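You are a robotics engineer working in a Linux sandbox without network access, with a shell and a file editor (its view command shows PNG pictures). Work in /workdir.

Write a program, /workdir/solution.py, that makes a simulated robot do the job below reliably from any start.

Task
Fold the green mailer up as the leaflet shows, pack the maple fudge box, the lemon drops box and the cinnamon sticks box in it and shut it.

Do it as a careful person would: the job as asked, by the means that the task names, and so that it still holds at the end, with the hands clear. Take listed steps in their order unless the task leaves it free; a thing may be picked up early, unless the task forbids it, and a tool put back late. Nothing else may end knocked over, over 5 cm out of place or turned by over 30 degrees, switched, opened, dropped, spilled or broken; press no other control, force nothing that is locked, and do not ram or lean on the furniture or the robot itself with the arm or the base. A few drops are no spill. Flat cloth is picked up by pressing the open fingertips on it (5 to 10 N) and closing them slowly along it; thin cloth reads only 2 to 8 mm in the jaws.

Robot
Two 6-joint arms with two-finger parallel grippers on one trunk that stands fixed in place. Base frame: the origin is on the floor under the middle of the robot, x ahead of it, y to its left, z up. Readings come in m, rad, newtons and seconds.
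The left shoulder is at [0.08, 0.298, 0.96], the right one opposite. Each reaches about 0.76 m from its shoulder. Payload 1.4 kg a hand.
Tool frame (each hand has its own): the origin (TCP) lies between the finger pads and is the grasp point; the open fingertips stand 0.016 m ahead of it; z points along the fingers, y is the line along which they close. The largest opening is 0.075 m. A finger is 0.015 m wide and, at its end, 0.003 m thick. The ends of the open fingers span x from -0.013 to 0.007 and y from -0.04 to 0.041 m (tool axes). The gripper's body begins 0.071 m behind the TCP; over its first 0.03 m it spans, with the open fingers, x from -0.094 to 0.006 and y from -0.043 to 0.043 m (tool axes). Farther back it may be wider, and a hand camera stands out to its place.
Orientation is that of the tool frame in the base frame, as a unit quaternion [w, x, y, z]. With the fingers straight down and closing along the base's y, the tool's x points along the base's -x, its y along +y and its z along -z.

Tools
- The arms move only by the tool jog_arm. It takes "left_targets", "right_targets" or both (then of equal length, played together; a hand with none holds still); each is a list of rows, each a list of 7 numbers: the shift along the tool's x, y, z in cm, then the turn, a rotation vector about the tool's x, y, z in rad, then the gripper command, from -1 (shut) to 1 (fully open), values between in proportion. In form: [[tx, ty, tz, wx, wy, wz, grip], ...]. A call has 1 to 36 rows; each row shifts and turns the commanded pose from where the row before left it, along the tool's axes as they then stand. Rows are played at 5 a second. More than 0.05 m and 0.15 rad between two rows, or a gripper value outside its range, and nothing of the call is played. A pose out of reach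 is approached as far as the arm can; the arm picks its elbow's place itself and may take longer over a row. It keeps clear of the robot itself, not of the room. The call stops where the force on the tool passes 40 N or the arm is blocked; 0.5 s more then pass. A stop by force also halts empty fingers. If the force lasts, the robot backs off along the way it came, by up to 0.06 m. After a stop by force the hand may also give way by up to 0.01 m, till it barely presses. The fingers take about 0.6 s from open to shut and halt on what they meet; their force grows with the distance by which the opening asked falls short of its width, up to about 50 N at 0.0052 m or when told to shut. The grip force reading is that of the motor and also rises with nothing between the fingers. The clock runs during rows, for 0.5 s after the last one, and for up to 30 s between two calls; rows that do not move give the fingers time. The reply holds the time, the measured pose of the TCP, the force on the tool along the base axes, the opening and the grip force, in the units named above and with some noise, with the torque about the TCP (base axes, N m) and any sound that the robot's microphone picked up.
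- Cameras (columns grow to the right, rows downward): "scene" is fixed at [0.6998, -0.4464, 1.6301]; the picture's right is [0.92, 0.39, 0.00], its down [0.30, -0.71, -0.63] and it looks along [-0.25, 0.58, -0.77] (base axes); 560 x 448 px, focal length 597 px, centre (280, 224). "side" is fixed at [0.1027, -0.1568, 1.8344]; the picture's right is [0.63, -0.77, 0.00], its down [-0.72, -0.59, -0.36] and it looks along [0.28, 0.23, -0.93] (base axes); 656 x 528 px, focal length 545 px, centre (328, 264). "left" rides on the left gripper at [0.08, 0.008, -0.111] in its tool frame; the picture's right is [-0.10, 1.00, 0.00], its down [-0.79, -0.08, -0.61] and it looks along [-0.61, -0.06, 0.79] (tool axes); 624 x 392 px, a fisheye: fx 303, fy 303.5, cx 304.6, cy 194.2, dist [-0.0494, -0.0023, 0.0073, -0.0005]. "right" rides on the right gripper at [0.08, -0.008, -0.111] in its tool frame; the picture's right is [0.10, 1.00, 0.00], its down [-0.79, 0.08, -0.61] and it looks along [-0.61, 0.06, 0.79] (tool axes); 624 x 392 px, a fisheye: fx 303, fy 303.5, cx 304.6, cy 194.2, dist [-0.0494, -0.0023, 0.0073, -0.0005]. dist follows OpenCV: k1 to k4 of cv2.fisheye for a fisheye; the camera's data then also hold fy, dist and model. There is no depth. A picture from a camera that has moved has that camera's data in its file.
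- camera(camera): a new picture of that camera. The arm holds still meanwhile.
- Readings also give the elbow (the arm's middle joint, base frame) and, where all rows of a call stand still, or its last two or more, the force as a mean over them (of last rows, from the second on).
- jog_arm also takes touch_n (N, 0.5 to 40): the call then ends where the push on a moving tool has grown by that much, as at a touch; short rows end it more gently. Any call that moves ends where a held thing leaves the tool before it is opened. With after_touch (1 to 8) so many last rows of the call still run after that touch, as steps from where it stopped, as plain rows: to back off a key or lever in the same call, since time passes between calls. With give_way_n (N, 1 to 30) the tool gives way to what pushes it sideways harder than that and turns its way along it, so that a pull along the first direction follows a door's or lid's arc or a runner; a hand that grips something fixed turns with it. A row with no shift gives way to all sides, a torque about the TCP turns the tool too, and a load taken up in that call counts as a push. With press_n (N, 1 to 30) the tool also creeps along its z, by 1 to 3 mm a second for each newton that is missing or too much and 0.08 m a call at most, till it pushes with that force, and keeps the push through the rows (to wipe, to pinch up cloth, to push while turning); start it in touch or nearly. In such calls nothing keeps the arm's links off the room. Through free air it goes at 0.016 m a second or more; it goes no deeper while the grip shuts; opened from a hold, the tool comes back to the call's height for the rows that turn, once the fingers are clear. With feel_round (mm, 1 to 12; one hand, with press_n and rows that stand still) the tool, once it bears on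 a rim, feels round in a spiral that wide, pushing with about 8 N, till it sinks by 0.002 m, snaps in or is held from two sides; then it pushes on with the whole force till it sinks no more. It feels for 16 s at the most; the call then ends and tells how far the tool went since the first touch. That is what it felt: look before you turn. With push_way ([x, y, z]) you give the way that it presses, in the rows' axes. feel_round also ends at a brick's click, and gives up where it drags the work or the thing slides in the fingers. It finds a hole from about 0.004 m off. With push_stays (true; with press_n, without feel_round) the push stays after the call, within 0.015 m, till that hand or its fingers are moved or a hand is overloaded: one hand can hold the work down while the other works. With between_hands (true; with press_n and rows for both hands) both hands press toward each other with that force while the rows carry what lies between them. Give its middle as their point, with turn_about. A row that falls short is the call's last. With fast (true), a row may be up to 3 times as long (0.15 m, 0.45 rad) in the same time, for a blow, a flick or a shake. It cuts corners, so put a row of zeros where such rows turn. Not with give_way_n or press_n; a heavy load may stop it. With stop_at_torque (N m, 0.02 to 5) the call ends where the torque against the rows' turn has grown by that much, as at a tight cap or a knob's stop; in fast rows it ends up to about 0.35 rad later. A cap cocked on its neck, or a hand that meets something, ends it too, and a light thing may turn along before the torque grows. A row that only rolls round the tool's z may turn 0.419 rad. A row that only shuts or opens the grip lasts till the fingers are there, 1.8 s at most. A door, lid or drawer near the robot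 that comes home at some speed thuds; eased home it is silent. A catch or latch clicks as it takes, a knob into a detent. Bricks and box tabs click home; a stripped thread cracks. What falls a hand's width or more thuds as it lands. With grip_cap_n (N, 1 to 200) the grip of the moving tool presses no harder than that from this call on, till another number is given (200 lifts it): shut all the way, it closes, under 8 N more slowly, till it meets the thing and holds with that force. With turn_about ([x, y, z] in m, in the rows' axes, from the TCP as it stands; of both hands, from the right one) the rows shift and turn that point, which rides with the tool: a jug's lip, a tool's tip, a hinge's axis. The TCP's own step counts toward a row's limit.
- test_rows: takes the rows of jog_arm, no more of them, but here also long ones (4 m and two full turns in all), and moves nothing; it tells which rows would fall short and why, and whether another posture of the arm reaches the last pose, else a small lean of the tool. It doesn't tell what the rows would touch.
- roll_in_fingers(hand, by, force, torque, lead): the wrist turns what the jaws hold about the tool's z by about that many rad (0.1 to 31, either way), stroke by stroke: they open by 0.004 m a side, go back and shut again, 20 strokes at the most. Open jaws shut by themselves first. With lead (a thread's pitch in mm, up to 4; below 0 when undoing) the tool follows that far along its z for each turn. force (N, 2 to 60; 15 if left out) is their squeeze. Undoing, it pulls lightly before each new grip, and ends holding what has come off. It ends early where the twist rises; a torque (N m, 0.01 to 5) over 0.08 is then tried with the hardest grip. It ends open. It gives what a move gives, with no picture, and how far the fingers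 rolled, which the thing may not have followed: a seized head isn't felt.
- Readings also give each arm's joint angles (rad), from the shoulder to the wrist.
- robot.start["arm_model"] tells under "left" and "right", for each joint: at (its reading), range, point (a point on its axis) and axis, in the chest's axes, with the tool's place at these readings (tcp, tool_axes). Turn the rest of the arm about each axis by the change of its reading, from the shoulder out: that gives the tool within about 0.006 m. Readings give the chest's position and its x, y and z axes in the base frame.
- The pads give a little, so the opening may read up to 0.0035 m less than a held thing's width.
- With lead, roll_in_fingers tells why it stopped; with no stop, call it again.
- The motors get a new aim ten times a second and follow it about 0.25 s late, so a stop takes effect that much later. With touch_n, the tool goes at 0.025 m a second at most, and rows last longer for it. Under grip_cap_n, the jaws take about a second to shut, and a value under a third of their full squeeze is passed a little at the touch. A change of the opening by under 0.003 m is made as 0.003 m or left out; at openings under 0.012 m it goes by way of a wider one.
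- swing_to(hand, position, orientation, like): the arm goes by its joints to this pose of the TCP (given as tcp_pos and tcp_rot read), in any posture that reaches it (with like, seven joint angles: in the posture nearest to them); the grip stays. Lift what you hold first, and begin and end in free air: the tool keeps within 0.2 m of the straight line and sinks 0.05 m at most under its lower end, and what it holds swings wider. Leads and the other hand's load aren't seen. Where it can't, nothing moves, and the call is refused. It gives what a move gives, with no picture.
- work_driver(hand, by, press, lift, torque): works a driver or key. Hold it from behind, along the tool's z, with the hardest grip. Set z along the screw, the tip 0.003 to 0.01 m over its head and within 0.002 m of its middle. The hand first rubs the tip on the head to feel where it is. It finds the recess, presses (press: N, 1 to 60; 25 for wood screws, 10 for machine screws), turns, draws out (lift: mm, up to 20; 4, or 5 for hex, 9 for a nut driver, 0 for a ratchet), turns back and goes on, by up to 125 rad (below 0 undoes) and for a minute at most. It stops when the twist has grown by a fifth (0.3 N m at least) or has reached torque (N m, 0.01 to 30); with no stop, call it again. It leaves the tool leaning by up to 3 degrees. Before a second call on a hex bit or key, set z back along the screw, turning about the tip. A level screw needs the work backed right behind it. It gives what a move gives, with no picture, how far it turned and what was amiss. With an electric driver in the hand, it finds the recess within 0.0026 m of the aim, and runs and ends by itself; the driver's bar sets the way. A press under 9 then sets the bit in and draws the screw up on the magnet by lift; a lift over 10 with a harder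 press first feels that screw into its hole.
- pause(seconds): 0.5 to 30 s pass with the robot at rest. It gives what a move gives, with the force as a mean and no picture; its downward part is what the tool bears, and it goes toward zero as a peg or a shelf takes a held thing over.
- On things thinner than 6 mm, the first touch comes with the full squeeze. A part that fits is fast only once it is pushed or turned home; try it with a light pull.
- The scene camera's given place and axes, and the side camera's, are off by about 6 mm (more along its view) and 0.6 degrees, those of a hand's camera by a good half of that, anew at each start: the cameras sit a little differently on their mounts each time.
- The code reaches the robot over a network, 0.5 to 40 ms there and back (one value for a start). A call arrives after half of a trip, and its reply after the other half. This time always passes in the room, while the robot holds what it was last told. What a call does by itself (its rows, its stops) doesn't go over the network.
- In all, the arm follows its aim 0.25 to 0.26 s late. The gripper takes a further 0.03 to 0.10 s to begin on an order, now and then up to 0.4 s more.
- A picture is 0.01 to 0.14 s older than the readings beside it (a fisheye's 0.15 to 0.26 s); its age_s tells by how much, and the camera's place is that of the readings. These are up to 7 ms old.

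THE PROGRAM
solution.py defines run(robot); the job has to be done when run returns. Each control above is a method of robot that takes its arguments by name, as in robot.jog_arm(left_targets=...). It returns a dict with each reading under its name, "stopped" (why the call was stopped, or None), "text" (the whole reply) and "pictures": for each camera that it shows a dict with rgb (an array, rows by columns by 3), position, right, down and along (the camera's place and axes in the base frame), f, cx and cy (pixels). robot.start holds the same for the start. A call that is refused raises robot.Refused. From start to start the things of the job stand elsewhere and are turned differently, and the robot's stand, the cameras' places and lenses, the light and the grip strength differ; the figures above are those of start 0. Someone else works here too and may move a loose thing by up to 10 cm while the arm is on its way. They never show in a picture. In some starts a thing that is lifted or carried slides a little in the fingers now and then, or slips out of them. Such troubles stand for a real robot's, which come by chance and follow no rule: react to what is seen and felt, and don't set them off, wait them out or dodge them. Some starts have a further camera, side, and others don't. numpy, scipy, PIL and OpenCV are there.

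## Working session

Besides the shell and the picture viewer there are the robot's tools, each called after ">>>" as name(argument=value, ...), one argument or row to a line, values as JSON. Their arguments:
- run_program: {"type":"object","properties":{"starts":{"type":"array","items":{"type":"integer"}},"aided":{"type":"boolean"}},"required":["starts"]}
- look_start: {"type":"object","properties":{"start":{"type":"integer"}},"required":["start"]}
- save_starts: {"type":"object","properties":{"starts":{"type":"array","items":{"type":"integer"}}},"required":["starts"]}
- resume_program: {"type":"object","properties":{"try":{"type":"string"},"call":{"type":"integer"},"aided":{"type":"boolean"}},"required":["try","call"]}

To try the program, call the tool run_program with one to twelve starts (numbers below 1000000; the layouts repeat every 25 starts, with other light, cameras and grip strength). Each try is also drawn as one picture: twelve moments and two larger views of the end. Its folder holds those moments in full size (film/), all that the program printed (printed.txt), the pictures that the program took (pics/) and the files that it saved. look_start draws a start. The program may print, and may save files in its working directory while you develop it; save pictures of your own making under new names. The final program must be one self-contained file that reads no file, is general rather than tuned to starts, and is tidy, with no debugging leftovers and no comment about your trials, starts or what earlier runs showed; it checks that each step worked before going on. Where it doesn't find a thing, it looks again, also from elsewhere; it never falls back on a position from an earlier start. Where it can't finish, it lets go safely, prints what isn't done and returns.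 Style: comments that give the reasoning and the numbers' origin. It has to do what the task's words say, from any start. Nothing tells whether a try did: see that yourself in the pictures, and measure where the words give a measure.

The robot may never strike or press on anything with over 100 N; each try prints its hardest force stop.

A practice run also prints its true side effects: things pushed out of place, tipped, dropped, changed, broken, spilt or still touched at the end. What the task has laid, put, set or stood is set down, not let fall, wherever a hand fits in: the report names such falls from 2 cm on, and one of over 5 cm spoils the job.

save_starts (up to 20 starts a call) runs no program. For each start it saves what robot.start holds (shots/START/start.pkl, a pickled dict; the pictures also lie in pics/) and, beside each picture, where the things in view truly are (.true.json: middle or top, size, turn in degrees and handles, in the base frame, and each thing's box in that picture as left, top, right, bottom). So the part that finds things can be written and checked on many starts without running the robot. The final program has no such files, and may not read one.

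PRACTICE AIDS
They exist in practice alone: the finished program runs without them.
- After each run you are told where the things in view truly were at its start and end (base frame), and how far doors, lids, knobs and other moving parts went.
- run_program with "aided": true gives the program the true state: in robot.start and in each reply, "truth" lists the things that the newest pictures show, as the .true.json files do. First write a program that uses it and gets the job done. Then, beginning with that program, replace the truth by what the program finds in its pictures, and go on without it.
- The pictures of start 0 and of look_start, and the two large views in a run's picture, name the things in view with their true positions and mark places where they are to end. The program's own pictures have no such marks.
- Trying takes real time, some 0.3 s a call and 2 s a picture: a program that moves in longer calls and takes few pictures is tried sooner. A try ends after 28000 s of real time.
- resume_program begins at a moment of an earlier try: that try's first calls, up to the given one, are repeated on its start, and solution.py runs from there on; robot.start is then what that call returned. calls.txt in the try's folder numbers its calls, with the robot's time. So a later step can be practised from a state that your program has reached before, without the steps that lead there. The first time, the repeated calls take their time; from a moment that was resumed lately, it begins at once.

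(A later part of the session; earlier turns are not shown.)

```bash
cd /workdir && cat src/d_mailer.py src/e_plan.py
```

```text
# -------------------------------------------------------------- the mailer
# The blank's cut, measured on hand-camera pictures (mm; x to its right, y to its lid).
# Each panel: its parent, a point of its crease, the way it points, and its outline.
TABLE, CARD, WALL = 0.75, 0.003, 0.0097
SIDES = {'L': -1, 'R': 1}


def cut_blank():
    def both(half):
        return half + [(-x, y) for x, y in half[::-1]]
    ear = [(90, 59), (140, 59), (143, 62), (143, 109.5), (118, 123.7), (90, 125)]
    wing = [(82, 128.5), (99.3, 134.1), (113.5, 142.8), (129.3, 157.7), (144.4, 177), (144.4, 209.6), (82, 231.8)]
    cut = {'floor': (None, (0, 0), (0, 1), both([(93.3, -56.6), (93.3, 56.6)])),
           'front': ('floor', (0, -56.6), (0, -1), both([(90, -127.5), (90, -56.6)])),
           'back': ('floor', (0, 56.6), (0, 1), both([(90, 56.6), (90, 127.4)])),
           'lid': ('back', (0, 127.4), (0, 1), both([(82, 127.4), (82, 237)])),
           'tuck': ('lid', (0, 237), (0, 1), both([(77.7, 237), (77.7, 279), (74.5, 291), (65.7, 299.9), (53.7, 303.1)]))}
    for side, s in SIDES.items():
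        for name, parent, at, outline in (
                ('front ear', 'front', 90, [(x, -y) for x, y in ear]), ('back ear', 'back', 90, ear),
                ('wing', 'lid', 82, wing),
                ('outer', 'floor', 93.3, [(93.3, -58.2), (164.3, -58.2), (164.3, 58.2), (93.3, 58.2)]),
                ('top', 'outer ' + side, 164.3, [(164.3, -54), (171, -54), (171, 54), (164.3, 54)]),
                ('inner', 'top ' + side, 171, [(171, -54), (240.7, -51), (240.7, 51), (171, 54)])):
            cut[f'{name} {side}'] = (parent, (s * at, 0), (s, 0), [(s * x, y) for x, y in outline])
    return cut


class Panel:
    def __init__(self, parent, crease, way, outline):
        self.parent, self.crease, self.way = parent, np.r_[crease, 0] / 1000, np.r_[way, 0.0]
        self.axis = np.cross(self.way, Z)
        self.corners = np.c_[outline, np.zeros(len(outline))] / 1000
        self.edges = np.roll(self.corners, -1, 0) - self.corners
        self.middle = self.corners.mean(0)
        normals = unit(np.cross(self.edges, Z))
        self.normals = normals * np.sign(dot(normals, self.corners - self.middle))[:, None]
        self.limits = dot(self.normals, self.corners)
        self.rim = np.vstack([a + e * np.arange(0, 1, 1 / np.ceil(np.linalg.norm(e) / 0.008))[:, None]
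                              for a, e in zip(self.corners, self.edges)])

    def outside(self, flat):
        return (self.normals @ flat.reshape(-1, 3).T - self.limits[:, None]).max(0).reshape(flat.shape[:-1])


PANELS = {name: Panel(*v) for name, v in cut_blank().items()}
CREASES = list(PANELS)[1:]
INDEX = {name: 6 + k for k, name in enumerate(CREASES)}
SUBTREE = {name: [name] for name in PANELS}    # each panel with all that hangs on it
for _name in CREASES[::-1]:
    SUBTREE[PANELS[_name].parent] += SUBTREE[_name]
TRAY = np.array([0.096, 0.06, 0.075])    # half length, half width and height with the walls up


class Mailer:
    """Its state: the floor's shift and turn (x, y, z, tilt, tilt, yaw) and each crease's angle."""

    def __init__(self, state):
        self.state = np.array(state, float)
        self.yaw, self.place = self.state[5], self.state[[0, 1, 5]]
        self.axes = turn(self.yaw * Z)
        self.origin = np.r_[self.state[:2], TABLE]
        self.frames = {'floor': (turn([*self.state[3:5], 0]) @ self.axes, self.origin + (self.state[2] + CARD / 2) * Z)}
        for name in CREASES:
            panel = PANELS[name]
            R, t = self.frames[panel.parent]
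            folded = R @ turn(panel.axis * self.state[INDEX[name]])
            self.frames[name] = folded, t + (R - folded) @ panel.crease

    def angle(self, name):
        return self.state[INDEX[name]] / DEG

    def bent(self, angles):
        state = self.state.copy()
        for name, angle in angles.items():
            state[INDEX[name]] = angle * DEG
        return Mailer(state)

    def placed(self, place=(0, 0, 0)):
        """The same shape, level on the table at another x, y and yaw; at zero, in its own frame."""
        return Mailer([*place[:2], 0, 0, 0, place[2], *self.state[6:]])

    def at(self, x, y, z):
        """A point given in mm from the floor's middle, z from the table."""
        return self.origin + self.axes @ [x, y, z] / 1000

    def on(self, name, x, y, z=0):
        """A point of a panel, given in mm as on the flat blank, z from the card's middle."""
        R, t = self.frames[name]
        return t + R @ [x, y, z] / 1000

    def way(self, name):
        return self.frames[name][0] @ PANELS[name].way

    def face(self, name):
        """The normal of the panel's inner face, which is up on the flat blank."""
        return self.frames[name][0][:, 2]

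    def hinge(self, name):
        return self.frames[name][0] @ PANELS[name].axis

    def gap(self, points, names):
        columns = points.reshape(-1, 3).T
        gap = np.full(columns.shape[1], 1.0)
        for name in names:
            (R, t), panel = self.frames[name], PANELS[name]
            ways = np.vstack([panel.normals, Z]) @ R.T
            d = ways @ columns - (ways @ t + np.r_[panel.limits, 0])[:, None]
            a, b = d[:-1].max(0), np.abs(d[-1]) - CARD / 2
            gap = np.minimum(gap, np.sqrt(np.maximum(a, 0) ** 2 + np.maximum(b, 0) ** 2) + np.minimum(np.maximum(a, b), 0))
        return gap.reshape(points.shape[:-1])

    def rims(self, names=PANELS):
        return np.vstack([PANELS[name].rim @ self.frames[name][0].T + self.frames[name][1] for name in names])


# ---------------------------------------------------------------- planning
# The trunk's plate, the two arm mounts and the mast; test_rows refuses poses within
# about 0.02 m of them.
TRUNK = [((-0.1, -0.42, 0.81), (0.148, 0.42, 0.85)), ((0.01, 0.255, 0.85), (0.105, 0.345, 1.0)),
         ((0.01, -0.345, 0.85), (0.105, -0.255, 1.0)), ((-0.1, -0.05, 0.85), (0.04, 0.05, 1.8))]
ROOMY = 0.012    # more spare room than this is no better


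def finger_gap(local, opening):
    """Distance from points in tool axes to the nearer finger, below zero inside it."""
    depth = TIP - local[..., 2]
    out = np.abs(local[..., 1]) - opening / 2
    thick, back = (np.interp(depth, FIN[:, 0] / 1000, FIN[:, k] / 1000) for k in (1, 2))
    return np.max([-depth, depth - 0.085, local[..., 0] - 0.006, 0.72 * (back - local[..., 0]), -out, 0.95 * (out - thick)], 0)


def hand_room(p, R, opening, mailer, touch=()):
    """Spare room (m) between tool poses and the mailer or the table; what is meant to be touched counts as roomy."""
    centres, tips = p[:, None] + HAND_BALLS[:, :3] @ np.swapaxes(R, -1, -2), finger_points(p, R, opening)
    spare = [(centres[..., 2] - HAND_BALLS[:, 3]).min(-1) - TABLE - 0.004,
             tips[..., 2].min(-1) - TABLE + 0.014 * ('table' in touch)]
    rail = p[:, None] + RAIL_POINTS @ np.swapaxes(R, -1, -2)
    spare.append(rail[..., 2].min(-1) - TABLE - 0.002)
    if mailer is not None:
        spare += [(mailer.gap(centres, PANELS) - HAND_BALLS[:, 3]).min(-1) - 0.002, mailer.gap(rail, PANELS).min(-1)]
        rims = mailer.rims()
        rims = rims[np.all((rims > rail.min((0, 1)) - 0.02) & (rims < rail.max((0, 1)) + 0.02), 1)]
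        spare.append(box_gap((rims - p[:, None]) @ R, *RAIL).min(-1, initial=1))
        for names, grace in (([n for n in PANELS if n not in touch], 0), ([n for n in PANELS if n in touch], 0.014)):
            if names:
                rims = mailer.rims(names)
                rims = rims[np.all((rims > tips.min((0, 1)) - 0.02) & (rims < tips.max((0, 1)) + 0.02), 1)]
                spare.append(mailer.gap(tips, names).min(-1) + grace)
                spare.append(finger_gap((rims - p[:, None]) @ R, opening).min(-1, initial=1) + grace)
    return np.min(spare, 0)


class Room:
    """Everything but the mailer that an arm has to keep clear of."""

    def __init__(self):
        self.blocks = {}    # things on the table: origin, axes, low corner, high corner
        self.edge = None    # a point on the table's front edge, and the way onto the table
        self.cleared = None    # where the flat blank lay at first: nothing else stands there

    def with_mailer(self, mailer):
        """The room with the folded-up tray and each panel of its lid as further blocks."""
        room = copy.copy(self)
        room.blocks = {**self.blocks, 'tray': (mailer.origin, mailer.axes, -TRAY * [1, 1, 0], TRAY)}
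        for name in SUBTREE['lid']:
            (R, t), corners = mailer.frames[name], PANELS[name].corners
            room.blocks[name] = t, R, corners.min(0) - 0.004, corners.max(0) + 0.004
        return room

    def without(self, name):
        room = copy.copy(self)
        room.blocks = {key: block for key, block in self.blocks.items() if key != name}
        return room

    def free_spots(self, box):
        """Places on the table where a box can be put aside, the nearest to it first."""
        grid = np.array(list(itertools.product(np.arange(-0.21, 0.22, 0.03), np.arange(-0.12, 0.28, 0.03), [0])))
        spots = np.array([[x, y, yaw * DEG] for x, y, _ in to_room(self.cleared, grid) for yaw in range(-90, 90, 30)])
        points = to_room(spots[:, None], box.points + TABLE * Z)
        spots = spots[(self.gap(points).min(1) > 0.03) & (self.inland(points).min(1) > 0.02)]
        return spots[np.argsort(np.linalg.norm(spots[:, :2] - box.place[:2], axis=1), kind='stable')]

    def gap(self, points, guard=0.0):
        gaps = [box_gap(points, low, high) - guard for low, high in TRUNK]
        gaps += [box_gap(points, low, high, origin, axes) for origin, axes, low, high in self.blocks.values()]
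        return np.min(gaps, 0)

    def inland(self, points):
        """How far points lie from the table's front edge."""
        return (points - self.edge[0]) @ self.edge[1]

    def fits(self, mailer, places):
        """Spare room (m) of the mailer at each place: off everything else, its floor on the table."""
        own = mailer.placed()
        rims, floor = (to_room(places[:, None], own.rims(names)[::3]) for names in (PANELS, ['floor']))
        return np.minimum(self.gap(rims).min(-1) - 0.008, self.inland(floor).min(-1))

    def clearance(self, hand, q, opening, rest=None, mailer=None, place=np.zeros(3), guard=0.018):
        """Spare room (m) of each joint vector. The mailer counts for the links only: hand_room has the hand."""
        p, R, _, _ = forward(hand, q)
        centres, radii = arm_balls(hand, q)
        tips = hand_corners(p, R, opening)
        points, size = np.concatenate([centres, tips], -2), np.r_[radii + 0.004, np.zeros(tips.shape[-2])]
        gap = self.gap(points, guard) - size
        gap[..., len(radii) - 2:len(radii)] = 1    # the upper arm stands on its mount
        spare = [0.12 * (joint_room(q) - 0.03), (centres[..., 2] - radii).min(-1) - TABLE - 0.004, gap.min(-1)]
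        if rest is not None:
            gaps = cdist(points.reshape(-1, 3), rest[0]) - rest[1]
            spare.append((gaps.min(-1).reshape(gap.shape) - size).min(-1) - 0.018)
        if mailer is not None:
            links = slice(len(HAND_BALLS), None)
            local = (centres[:, links] - (place * [1, 1, 0])[..., None, :]) @ axes_of(place)
            spare.append((mailer.gap(local, PANELS) - radii[links]).min(-1) - 0.006)
        return np.min(spare, 0)


def arm_bulk(hand, q, opening):
    """An arm as an obstacle for the other one."""
    centres, radii = arm_balls(hand, q)
    p, R, _, _ = forward(hand, q)
    fins = np.array([[x, s * (opening * 500 + y), z] for s in (1, -1)
                     for x, y, z in ((-2, 2, 8), (-6, 4, -10), (-8, 6, -30), (-30, 6, -30), (-8, 10, -55), (-45, 10, -55), (-80, 10, -60))])
    return np.vstack([centres, p + fins @ R.T / 1000]), np.r_[radii, [0.008, 0.012, 0.015, 0.015, 0.018, 0.018, 0.018] * 2]


def apart(a, b):
    """The gap between two sets of balls."""
    return (cdist(a[0], b[0]) - a[1][:, None] - b[1]).min()


def spread(along, most, rolls=24, step=10):
    """Tool orientations whose fingers point within so many degrees of a direction."""
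    first = tool_axes(along, np.cross(along, [0.6, 0.48, 0.64]))
    out = []
    for lean in np.arange(0, most + 1, step) * DEG:
        for way in np.linspace(0, 2 * np.pi, max(1, round(2 * np.pi * np.sin(lean) / (step * DEG))), endpoint=False):
            out.append(first @ turn(lean * np.array([np.cos(way), np.sin(way), 0])))
    spins = np.array([turn(2 * np.pi * k / rolls * Z) for k in range(rolls)])
    return (np.array(out)[:, None] @ spins).reshape(-1, 3, 3)


def family(close, leans, tilts, along=-Z):
    """Orientations that close along a direction, either way round: leant about it, then tilted toward it."""
    side = unit(np.cross(close, along))
    return np.array([turn(side * tilt * DEG) @ turn(close * lean * DEG) @ tool_axes(along, way * close)
                     for way in (1, -1) for lean in leans for tilt in tilts])


def axes_of(place):
    c, s = np.cos(place[..., 2, None]), np.sin(place[..., 2, None])
    return np.stack([c * X + s * Y, c * Y - s * X, Z + 0 * c], -1)


def to_room(place, p, R=None):
    """From the frame of something that stands at x, y and yaw to the base frame."""
    place = np.asarray(place, float)
    axes = axes_of(place)
    p = (axes @ p[..., None])[..., 0] + place * [1, 1, 0]
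    return p if R is None else (p, axes @ R)


class Step:
    """One waypoint of a stroke: where a point of the tool is to be, for an orientation yet to be chosen.

    A tool point's y counts in half openings, so that it rides on a finger. With against, the
    fingers stand back from the point as far as their shape needs to just touch that panel.
    """

    def __init__(self, point, opening, mailer, touch=(), against=None, swing=np.eye(3),
                 force=0 * Z, torque=0 * Z, shut=False, back=0.0, aside=0 * Z):
        self.point, self.opening, self.mailer, self.touch, self.against = point, opening, mailer, touch, against
        self.swing, self.force, self.torque, self.shut, self.back, self.aside = swing, force, torque, shut, back, aside

    def but(self, **changes):
        return Step(**{**vars(self), **changes})

    def pose(self, R, tip):
        R = self.swing @ R
        p = self.point - (R @ (tip * [1, self.opening / 2, 1])[..., None])[..., 0]
        if self.against is None:
            return p - self.back * R[..., 2] + self.aside, R
        panel, axes, origin = self.against
        away = unit(np.maximum(-axes[:, 2], [-1, -1, 0]) + 1e-6 * axes @ panel.way)
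        walls, limits = np.vstack([panel.normals, -Z]), np.r_[panel.limits, CARD / 2]
        rate, shift = walls @ (away @ axes) + 1e-9, 0
        for side in (1, -1) if self.opening < 0.005 else (tip[..., 1, None, None],):
            points = p[..., None, :] + (FINGER_EDGES + self.opening / 2 * Y) * (X + side * Y + Z) @ np.swapaxes(R, -1, -2)
            ends = (limits - (points - origin) @ axes @ walls.T) / rate
            leave, enter = ends[..., rate > 0].min(-1), ends[..., rate < 0].max(-1, initial=-1)
            shift = np.maximum(shift, np.where(enter < leave, leave, 0).max(-1))
        return p + shift[..., None] * away - self.back * R[..., 2] + self.aside, R


class Job:
    """A stroke in the mailer's own frame, with those hand orientations that fit the mailer's shape."""

    def __init__(self, steps, options, tips, cost=0, tip_first=()):
        tips, cost = np.broadcast_to(tips, (len(options), 3)), cost + np.zeros(len(options))
        for step in tip_first:    # here the fingertip itself should push, not the finger's side
            p, R = step.pose(options, tips)
            cost = cost + 0.5 * np.linalg.norm(p + (R @ (tips * [1, step.opening / 2, 1])[..., None])[..., 0] - step.point, axis=1)
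        alive, spare = np.flatnonzero(cost < 0.012), np.full(len(options), ROOMY)
        for step in steps[::-1]:
            if len(alive):
                spare[alive] = np.minimum(spare[alive], hand_room(*step.pose(options[alive], tips[alive]), step.opening, step.mailer, step.touch))
                alive = alive[spare[alive] > 0]
        self.kept, self.offered = alive, len(options)
        self.steps, self.options, self.tips, self.cost, self.spare = steps, options[alive], tips[alive], cost[alive], spare[alive]
        self.poses = [step.pose(self.options, self.tips) for step in steps]

    def swept(self):
        """Points 0.02 m apart on the way of the card's moving edges."""
        rims = np.array([step.mailer.rims() if step.mailer else np.zeros((0, 3)) for step in self.steps])
        rims = rims[:, np.linalg.norm(rims - rims[0], axis=2).max(0) > 0.01]
        points = np.linspace(rims[:-1], rims[1:], 4).reshape(-1, 3)
        return points[np.unique(np.round(points / 0.02), axis=0, return_index=True)[1]]

    def rank(self, room, hand, places, rest=None):
        """For each place of the mailer and each orientation: the spare room less the cost, or -1 where it does not fit."""
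        shape = places.shape[:-1] + self.spare.shape
        at, k = (index.ravel() for index in np.indices((places.size // 3, len(self.spare))))
        places, spare, score = places.reshape(-1, 3)[at], self.spare[k], np.full(len(k), -1.0)
        alive = np.arange(len(k))
        for thorough, (step, (p, R)) in itertools.product((False, True), list(zip(self.steps, self.poses))):
            if len(alive):
                q = inverse(hand, *to_room(places[alive], p[k[alive]], R[k[alive]]))
                left = 0.12 * (joint_room(q) - 0.03)
                if thorough:    # a push is asked for as a pose beyond the true one, and the trunk's guard goes by that
                    left = room.clearance(hand, q, step.opening, rest, step.mailer, places[alive], 0.033 if step.force.any() else 0.02)
                if step.force.any():    # fingers press only where the table is
                    for side in (-0.5, 0.5):
                        tip = step.point + side * step.opening * R[k[alive], :, 1] * (self.tips[k[alive], 1:2] == 0)
                        left = np.minimum(left, room.inland(to_room(places[alive], tip)) - 0.008)
                spare[alive] = np.minimum(spare[alive], left)
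                alive = alive[spare[alive] > 0]
        _, first, same = np.unique(at[alive], return_index=True, return_inverse=True)
        alive = alive[room.gap(to_room(places[alive[first], None], self.swept)).min(-1, initial=1)[same] > 0.004]
        score[alive] = spare[alive] - self.cost[k[alive]]
        return score.reshape(shape)


def offered_ranks(job, room, hand, places):
    """A job's ranks in the order of the orientations that it was offered."""
    score = np.full(places.shape[:-1] + (job.offered,), -1.0)
    score[..., job.kept] = job.rank(room, hand, places)
    return score


class Stroke:
    """A job, with the hand and the orientation chosen for it."""

    def __init__(self, job, hand, k, score, place):
        self.job, self.hand, self.score, self.place = job, hand, score, place
        self.steps, self.R, self.tip = job.steps, job.options[k], job.tips[k]
        self.shift = np.zeros(3)    # corrects for where the arm was found to be

    def pose(self, step):
        return to_room(self.place, *step.pose(self.R, self.tip))

    def joints(self, step):
        return inverse(self.hand, *self.pose(step))

    def bulk(self):
        """What the other arm has to keep clear of meanwhile."""
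        card = to_room(self.place, self.job.swept)
        parts = [arm_bulk(self.hand, self.joints(step), step.opening) for step in self.steps] + [(card, np.full(len(card), -0.012))]
        return np.vstack([centres for centres, _ in parts]), np.concatenate([radii for _, radii in parts])


def best_strokes(room, jobs, hand, place, rest=None, count=1):
    found = []
    for job in jobs:
        score = job.rank(room, hand, place, rest)
        found += [Stroke(job, hand, k, score[k], place) for k in np.argsort(-score)[:count] if score[k] > -1]
    return sorted(found, key=lambda stroke: -stroke.score)[:count]


def best_pair(room, jobs, holds, place, hands=HANDS, tries=4):
    """The best stroke for a working hand and, if holds are given, for the hand that holds the mailer meanwhile."""
    best = (-1, None, None)
    for hand in hands:
        for work in best_strokes(room, jobs, hand, place, None, tries if holds else 1):
            if work.score <= best[0]:
                break
            for hold in best_strokes(room, holds, other(hand), place, work.bulk()) if holds else [None]:
                score = min(work.score, hold.score if hold else 1)
                if score > best[0]:
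                    best = score, work, hold
    return best


PARK = {'left': np.array([0.9, -0.25, 1.65, 1.3, 0, 0]), 'right': np.array([-0.9, -0.25, 1.65, 1.3, 0, 0])}


def route(room, hand, start, goal, opening, mailer, rest, load=None):
    """A way between two postures through free air, as joint vectors; by other postures where the straight one is blocked."""
    def leg(a, b, step=0.05):
        n = max(1, int(np.ceil(np.abs((b - a) * [1.2, 1.2, 1, 0.8, 0.8, 0.6]).max() / step)))
        return a + (b - a) * np.arange(1, n + 1)[:, None] / n

    def spare(q):
        p, R, _, _ = forward(hand, q)
        gaps = [room.clearance(hand, q, opening, rest, mailer), hand_room(p, R, opening, mailer)]
        if load is not None:
            points = p[:, None] + load @ np.swapaxes(R, -1, -2)
            gaps += [gap.min(-1) - 0.005 for gap in (room.gap(points), mailer.gap(points, PANELS), points[..., 2] - TABLE)]
        return np.min(gaps, 0)
    ends = spare(np.array([start, goal]))

    def clear(a, b):
        q = leg(a, b, 0.03)
        # near its two ends a way may be as tight as they are
        need = np.minimum(0.018, np.min([e - 0.003 + 0.04 * np.abs(q - x).max(1) for e, x in zip(ends, (start, goal))], 0))
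        return np.all(spare(q[::5]) > need[::5]) and np.all(spare(q) > need)
    if clear(start, goal):
        return leg(start, goal, 0.075)
    rng = np.random.default_rng(0)
    trees = [{(): start}, {(): goal}]
    for k in range(1500):
        grow, meet = trees[k % 2], trees[1 - k % 2]
        base = start + (goal - start) * rng.uniform(-0.1, 1.1)
        lift = np.array([0, -1, -0.1, 0.5, 0, 0]) * rng.uniform(0, 0.9)
        q = np.clip(base + lift + rng.normal(0, min(0.5, 0.12 + k / 500), 6), Q_LOW + 0.2, Q_HIGH - 0.2)
        key = min(grow, key=lambda n: np.abs(grow[n] - q).sum())
        q = grow[key] + (q - grow[key]) * min(1, rng.uniform(0.3, 1.5) / np.abs(q - grow[key]).max())
        if not clear(grow[key], q):
            continue
        key += (k,)
        grow[key] = q
        near = min(meet, key=lambda n: np.abs(meet[n] - q).sum())
        if clear(q, meet[near]):
            way = [grow[key[:i]] for i in range(len(key) + 1)] + [meet[near[:i]] for i in range(len(near), -1, -1)]
            way, short = way[::-1] if k % 2 else way, [start]
            while len(way) > 1:
                way = way[next(i for i in range(len(way) - 1, 0, -1) if i == 1 or clear(way[0], way[i])):]
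                short.append(way[0])
            return np.vstack([leg(a, b, 0.075) for a, b in zip(short, short[1:])])
    raise Failed(f'no free way for the {hand} arm')
```

```bash
cd /workdir && cat src/k_folds.py src/n_job.py src/i_pack.py
```

```text
# --------------------------------------------------- the folds, in their order
class Fold:
    """The work on one crease: its strokes, how they are played, the angles that they leave and the least that will do."""

    def __init__(self, name, least, act, jobs, result, holds=None, hands=HANDS, locks=False):
        self.name, self.least, self.act, self.jobs = name, least, act, jobs
        self.result, self.holds, self.hands, self.locks = result, holds, hands, locks

    def done(self, mailer):
        return mailer.angle(self.name) >= self.least


def strip_holds(m):
    return hold_jobs(m, -1) + hold_jobs(m, 1)


def strip_pinch(side):
    strip = [f'{part} {side}' for part in ('inner', 'top', 'outer')]
    return Fold(strip[0], 12, 'pinch', lambda m: pinch_jobs(m, strip[0], [(SIDES[side] * 170.5, 0)], (*strip, 'table')), {strip[0]: 22})


def both_ears(wall, angle):
    return {f'{wall} ear {side}': angle for side in SIDES}


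def ear_folds(side, holds, hand):
    return [Fold(name, 78, 'push', lambda m, name=name: ear_jobs(m, name, 152), {name: 87}, holds, [hand])
            for name in (f'back ear {side}', f'front ear {side}')]


def strip_fold(side, holds, hand):
    result = {f'outer {side}': 90, f'top {side}': 79, f'inner {side}': 101, f'front ear {side}': 90, f'back ear {side}': 90, 'front': 89, 'back': 89}
    return Fold(f'outer {side}', 85, 'roll_strip', lambda m: strip_jobs(m, side), result, holds, [hand], locks=True)


def wing_fold(side, hand):
    """Under 92 degrees, a wing comes down on top of the side wall."""
    return Fold('wing ' + side, 92, 'push', lambda m: wing_jobs(m, side, 158), {'wing ' + side: 98}, handle_jobs, [hand])


BESIDE_FRONT = ('front ear L', 'front ear R', 'floor', 'front', 'table')
BESIDE_BACK = ('back ear L', 'back ear R', 'wing L', 'wing R', 'outer L', 'outer R', 'back', 'table')
FRONT = [Fold('front', 55, 'raise_front', lambda m: pinch_jobs(m, 'front', [(x, -57) for x in (-70, -30, 30, 70)], BESIDE_FRONT), {'front': 73})]
# The strips' ends are pinched up first, while nothing stands in the hand's way. Where a wall
# is folded nearly flat, its ears meet the side strips and are bent back.
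WALLS = [strip_pinch('L'), strip_pinch('R'),
         Fold('back', 12, 'pinch', lambda m: pinch_jobs(m, 'back', [(-108, 55), (108, 55)], BESIDE_BACK), {'back': 19}),
         Fold('back', 50, 'swing', lambda m: back_jobs(m, 128), {'back': 66, 'lid': 0}, strip_holds),
         Fold('back', 84, 'swing_over', lambda m: lid_jobs(m, 154), {'back': 91, 'lid': -31, **both_ears('back', -39)}, strip_holds, ['left']),
         Fold('front', 84, 'push_over', lambda m: front_jobs(m, 155), {'front': 93, **both_ears('front', -37)}, strip_holds, ['left']),
         *ear_folds('L', strip_holds, 'left'),
         *(Fold(wall, 86, 'nudge', lambda m, wall=wall: nudge_jobs(m, wall), {wall: 91}, strip_holds, ['left']) for wall in ('back', 'front')),
         strip_fold('L', strip_holds, 'left')]
RIGHT_SIDE = [*ear_folds('R', side_wall_jobs, 'right'), strip_fold('R', side_wall_jobs, 'right')]
# The tuck flap is only half folded: its spring is what holds the lid shut.
LID = [Fold('tuck', 55, 'swing', lambda m: tuck_jobs(m, 118), {'tuck': 69, 'lid': -38}, handle_jobs),
       wing_fold('L', 'left'), wing_fold('R', 'right'),
       Fold('lid', 85, 'shut', shut_jobs, {'lid': 91, 'tuck': 90, 'wing L': 95, 'wing R': 95})]


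# ---------------------------------------------------------- where to work
def places_near(room, mailer, step, angle):
    """Free places for the mailer, and what it costs to go there. Little else stands on the table, but its side edges are not looked for."""
    step, yaws = (step, np.arange(-88, 89, angle) * DEG) if mailer.angle('front') >= 50 else (step / 3, [0])
    shifts = np.arange(-0.24, 0.241, step)
    moves = np.array(list(itertools.product(shifts, shifts, yaws)))
    places = mailer.place + moves
    reach = np.min([np.linalg.norm(places[:, :2] - base[:2], axis=1) for base in BASE.values()], 0)
    places = places[(reach < 0.5) & (places[:, 0] > 0.2) & (np.linalg.norm(places[:, :2] - room.cleared[:2], axis=1) < 0.26)]
    places = np.vstack([mailer.place, places[room.fits(mailer, places) > min(0, room.fits(mailer, mailer.place[None])[0])]])
    moves = np.abs(places - mailer.place)
    return places, 0.01 * np.linalg.norm(moves * [1, 1, 0.15], axis=1) + 0.002 * moves.any(1)


def top_rank(room, jobs, hand, places):
    return np.max([job.rank(room, hand, places).max(1, initial=-1) for job in jobs], 0)


def folding_places(room, mailer, folds):
    """Places at which all these folds can be made, the roomiest first."""
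    places, cost = places_near(room, mailer, 0.02, 8)
    shape, tasks = mailer.placed(), []
    for fold in folds:
        tasks.append((fold.jobs(shape), fold.holds and fold.holds(shape), fold.hands))
        shape = shape.bent(fold.result)
    for jobs, _, hands in sorted(tasks, key=lambda task: sum(job.spare.size * len(job.steps) for job in task[0])):
        score = np.max([top_rank(room, jobs, hand, places) for hand in hands], 0)
        places, cost = (a[score > -1] for a in (places, cost + score.max(initial=0) - score))
    for place in places[np.argsort(cost)][:40]:
        if all(best_pair(room, jobs, holds, place, hands)[1] for jobs, holds, hands in tasks if holds):
            yield place


def packing_places(room, mailer, boxes):
    """Places at which the boxes still outside can be packed, with as few as can be put down on the way."""
    places, cost = places_near(room, mailer, 0.04, 22)
    transfers = [Transfer(mailer, box, level) for level, box in enumerate(boxes) if not box.packed]
    found = []
    for place, price in zip(places[np.argsort(cost)], np.sort(cost)):
        if len(found) > 5 and price > min(total for total, _ in found):
            break
        for transfer in transfers[::-1]:
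            price += transfer.price(room, mailer.placed(place))
            if price > 1:
                break
        else:
            found.append((price, place))
    for _, place in sorted(found, key=lambda pair: pair[0]):
        if all(transfer.plan(room, mailer.placed(place)) for transfer in transfers):
            yield place


def plan_slide(room, mailer, goal):
    """Grips that take the mailer to a place, one after the other, each with the places that it passes."""
    if np.all(goal == mailer.place):
        return []
    start, jobs = mailer.place, [job for job in handle_jobs(mailer.placed()) if len(job.kept)]
    need = min(0, room.fits(mailer, start[None])[0] - 0.002)
    for first in sorted(itertools.product((0, 1), repeat=3), key=lambda moves: moves[0] != moves[1]):    # which of x, y and yaw change first
        via = np.where(first, goal, start)
        way = np.vstack([start] + [np.linspace(a, b, 2 + int(np.abs((b - a) / [0.012, 0.012, 0.06]).max()))[1:] for a, b in ((start, via), (via, goal))])
        if room.fits(mailer, way).min() < need:
            continue
        ranks, legs, at = [(job, hand, job.rank(room, hand, way)) for job in jobs for hand in HANDS], [], 0
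        while ranks and at < len(way) - 1:
            count, score, k, job, hand = max(((np.sum(worst > -1), worst[worst > -1].min(initial=1), k, job, hand) for job, hand, rank in ranks
                                              for k, worst in enumerate(np.minimum.accumulate(rank[at:]).T)), key=lambda found: found[:2])
            if count < 2:
                break
            legs.append((Stroke(job, hand, k, score, way[at]), way[at + 1:at + count]))
            at += count - 1
        if at == len(way) - 1:
            return legs
    return None


# ------------------------------------------------------------------ the job
class Packer(Hands):
    def relocate(self, places):
        """Slides the mailer to the first of these places to which there is a way."""
        self.release()
        for place in places:
            legs = plan_slide(self.room, self.mailer, place)
            if legs is not None:
                print('relocate', place[:2].round(3), round(place[2] / DEG), [s.hand for s, _ in legs])    #D
                for stroke, way in legs:
                    self.slide(stroke, way)
                    self.inspect(stroke.hand, {})
                return True
        return False

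    def make_room_for(self, folds):
        """One place for all these folds if there is any, else one for the first few."""
        if not any(self.relocate(folding_places(self.room, self.mailer, folds[:n])) for n in sorted({len(folds), (len(folds) + 1) // 2, 1})[::-1]):
            raise Failed(f'no place at which the {folds[0].name} can be folded')

    def ready(self, fold):
        """Gives a stroke for a fold, if there is one here; the other hand then holds the mailer, if that is needed."""
        place, shape = self.mailer.place, self.mailer.placed()
        if self.holder and fold.holds and other(self.holder.hand) in fold.hands:
            rest = self.bulk(self.holder.hand)
            for stroke in best_strokes(self.room, fold.jobs(shape), other(self.holder.hand), place, rest, 3):
                if apart(stroke.bulk(), rest) > 0.012:
                    return stroke
        self.release()
        shape = self.mailer.placed()
        _, stroke, hold = best_pair(self.room, fold.jobs(shape), fold.holds and fold.holds(shape), place, fold.hands)
        if hold:
            self.park(stroke.hand)
            self.grab(hold)
        return stroke

    def make(self, fold, later):
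        for _ in range(6):
            if fold.done(self.mailer):
                return
            stroke, result = None, {}
            try:
                stroke = self.ready(fold)
                if not stroke:
                    self.make_room_for([fold, *later])
                    continue
                print(f'--- {fold.name} {fold.act} {stroke.hand} {stroke.score * 1000:.0f}')    #D
                result = fold.result
                getattr(self, fold.act)(stroke)
            except Failed as trouble:
                print(f'While folding the {fold.name}: {trouble}.')
                result = {} if isinstance(trouble, Moved) else result
            self.inspect(stroke.hand if stroke else self.free_hands()[0], result)
            if fold.locks and fold.done(self.mailer):
                self.eyes.expect(fold.result, 1)
        if not fold.done(self.mailer):
            raise Failed(f'the {fold.name} does not stay folded')

    def fold_all(self, folds):
        self.make_room_for(folds)
        for k, fold in enumerate(folds):
            self.make(fold, folds[k + 1:])
        self.release()

    def pack(self, box, level):
        for _ in range(7):
            plan = Transfer(self.mailer, box, level).plan(self.room, self.mailer)
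            if not plan:
                if not self.relocate(packing_places(self.room, self.mailer, self.boxes)):
                    break
                continue
            fetch, put, _ = plan
            print(f'--- {box.name} {plan[0].hand} {plan[0].score * 1000:.0f}', plan[2])    #D
            try:
                self.lift_box(fetch, box)
                self.set_box(put, box)
            except Failed as trouble:
                print(f'While packing the {box.name} box: {trouble}.')
                self.unload(fetch, box)
                self.inspect(fetch.hand, {})
            self.locate(box)
            if box.packed:
                return
        raise Failed(f'the {box.name} box is not in the mailer')

    def pack_all(self):
        self.relocate(packing_places(self.room, self.mailer, self.boxes))
        for level, box in enumerate(self.boxes):
            self.pack(box, level)


# ----------------------------------------------------------------- packing
# The three boxes, in the task's order (length, width, m). They only fit as a stack.
BOXES = {'maple fudge': (0.115, 0.052, 47), 'lemon drops': (0.100, 0.054, 80), 'cinnamon sticks': (0.108, 0.045, 7)}
BOX_HEIGHT = 0.016
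STACK_AT = np.array([0, -0.002, 0])    # a little to the front, so that the hand clears the lid
GRIP_HEIGHT = 0.006    # of the fingertips over a box's underside; any lower, and the hand meets the mailer's walls


def box_grips():
    """Grips across a box's width, as orientations, tool points (the middle of its underside) and costs."""
    options, along = family(Y, range(-60, 61, 5), [0]), np.array([0, -12, 12, -22, 22, -32, 32]) / 1000
    options, along = np.repeat(options, len(along), 0), np.tile(along, len(options))
    lowest = finger_points(0 * options[:, 0], options, 0)[..., 2].min(-1)
    tcp = along[:, None] * X + (GRIP_HEIGHT - lowest)[:, None] * Z
    return options, -np.einsum('nji,nj->ni', options, tcp), 0.1 * np.abs(along) + 0.00004 * from_upright(options)


GRIPS = box_grips()


class Box:
    def __init__(self, name):
        self.name, (self.length, self.width, self.hue) = name, BOXES[name]
        self.place, self.bottom, self.packed = None, None, False
        self.half = np.array([self.length, self.width, 0]) / 2
        self.points = np.array([self.half * [x, y, 0] + z * Z for x in (-1, -0.5, 0, 0.5, 1) for y in (-1, 1) for z in (0, BOX_HEIGHT)])

    def block(self):
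        return np.r_[self.place[:2], self.bottom], axes_of(self.place), -self.half, self.half + BOX_HEIGHT * Z


def set_job(bottom):
    """Taking a box from a level top, or putting it there."""
    low = Step(bottom * Z, FULL_OPEN, None, ('table',))
    return Job([low.but(point=low.point + 0.05 * Z), low], *GRIPS)


def stack_job(m, box, level):
    low = Step(STACK_AT + (TABLE + CARD + level * BOX_HEIGHT) * Z, box.width + 0.006 + 0.004 * level, m, ('front', 'back', 'floor', 'table'))
    return Job([low.but(point=STACK_AT + (TABLE + 0.095) * Z), low.but(point=STACK_AT + (TABLE + 0.06) * Z), low], *GRIPS)


def grip_stroke(job, hand, grip, score, place):
    return Stroke(job, hand, np.flatnonzero(job.kept == grip)[0], score, place)


class Transfer:
    """A box's way into the mailer: in one grip if that suits both ends, else by a spot on the table where such a grip can take it again."""

    def __init__(self, mailer, box, level):
        self.box, self.ends = box, np.array([box.place, box.place + np.pi * Z])
        self.fetch, self.stack, self.table = set_job(box.bottom), stack_job(mailer.placed(), box, level), set_job(TABLE)

    def price(self, room, mailer):
        """Ranks the grips at both ends, and gives what speaks against this place of the mailer."""
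        self.around = room.with_mailer(mailer).without(self.box.name)
        self.fetching = {hand: offered_ranks(self.fetch, self.around, hand, self.ends) for hand in HANDS}
        self.stacking = {hand: offered_ranks(self.stack, room.without(self.box.name), hand, mailer.place) for hand in HANDS}
        self.direct = max((both.max(), hand, *np.unravel_index(both.argmax(), both.shape))
                          for hand in HANDS for both in [np.minimum(self.fetching[hand], self.stacking[hand])])
        fetch, stack = (max(ranks.max() for ranks in by_hand.values()) for by_hand in (self.fetching, self.stacking))
        return ROOMY - max(self.direct[0], min(fetch, stack) - 0.006 if stack > 0 else -1)

    def plan(self, room, mailer):
        """The strokes that take the box and put it down, and whether it is then packed."""
        if self.price(room, mailer) > 1:
            return None
        score, hand, end, grip = self.direct
        if score > -0.002:
            return grip_stroke(self.fetch, hand, grip, score, self.ends[end]), grip_stroke(self.stack, hand, grip, score, mailer.place), True
        enough = min(0.001, max(ranks.max() for ranks in self.fetching.values()) - 0.002)
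        for spot in self.around.free_spots(self.box):
            if min(np.linalg.norm(spot[:2] - base[:2]) for base in BASE.values()) > 0.5:    # the reach of an upright hand
                continue
            both = np.array([spot, spot + np.pi * Z])
            there = {hand: offered_ranks(self.table, self.around, hand, both) for hand in HANDS}
            if max(np.minimum(there[hand], self.stacking[hand]).max() for hand in HANDS) < 0:
                continue
            for hand in HANDS:
                scores = np.minimum(self.fetching[hand][:, None], there[hand])
                if scores.max() > enough:
                    end, way, grip = np.unravel_index(scores.argmax(), scores.shape)
                    return (grip_stroke(self.fetch, hand, grip, scores.max(), self.ends[end]),
                            grip_stroke(self.table, hand, grip, scores.max(), both[way]), False)
        return None
```

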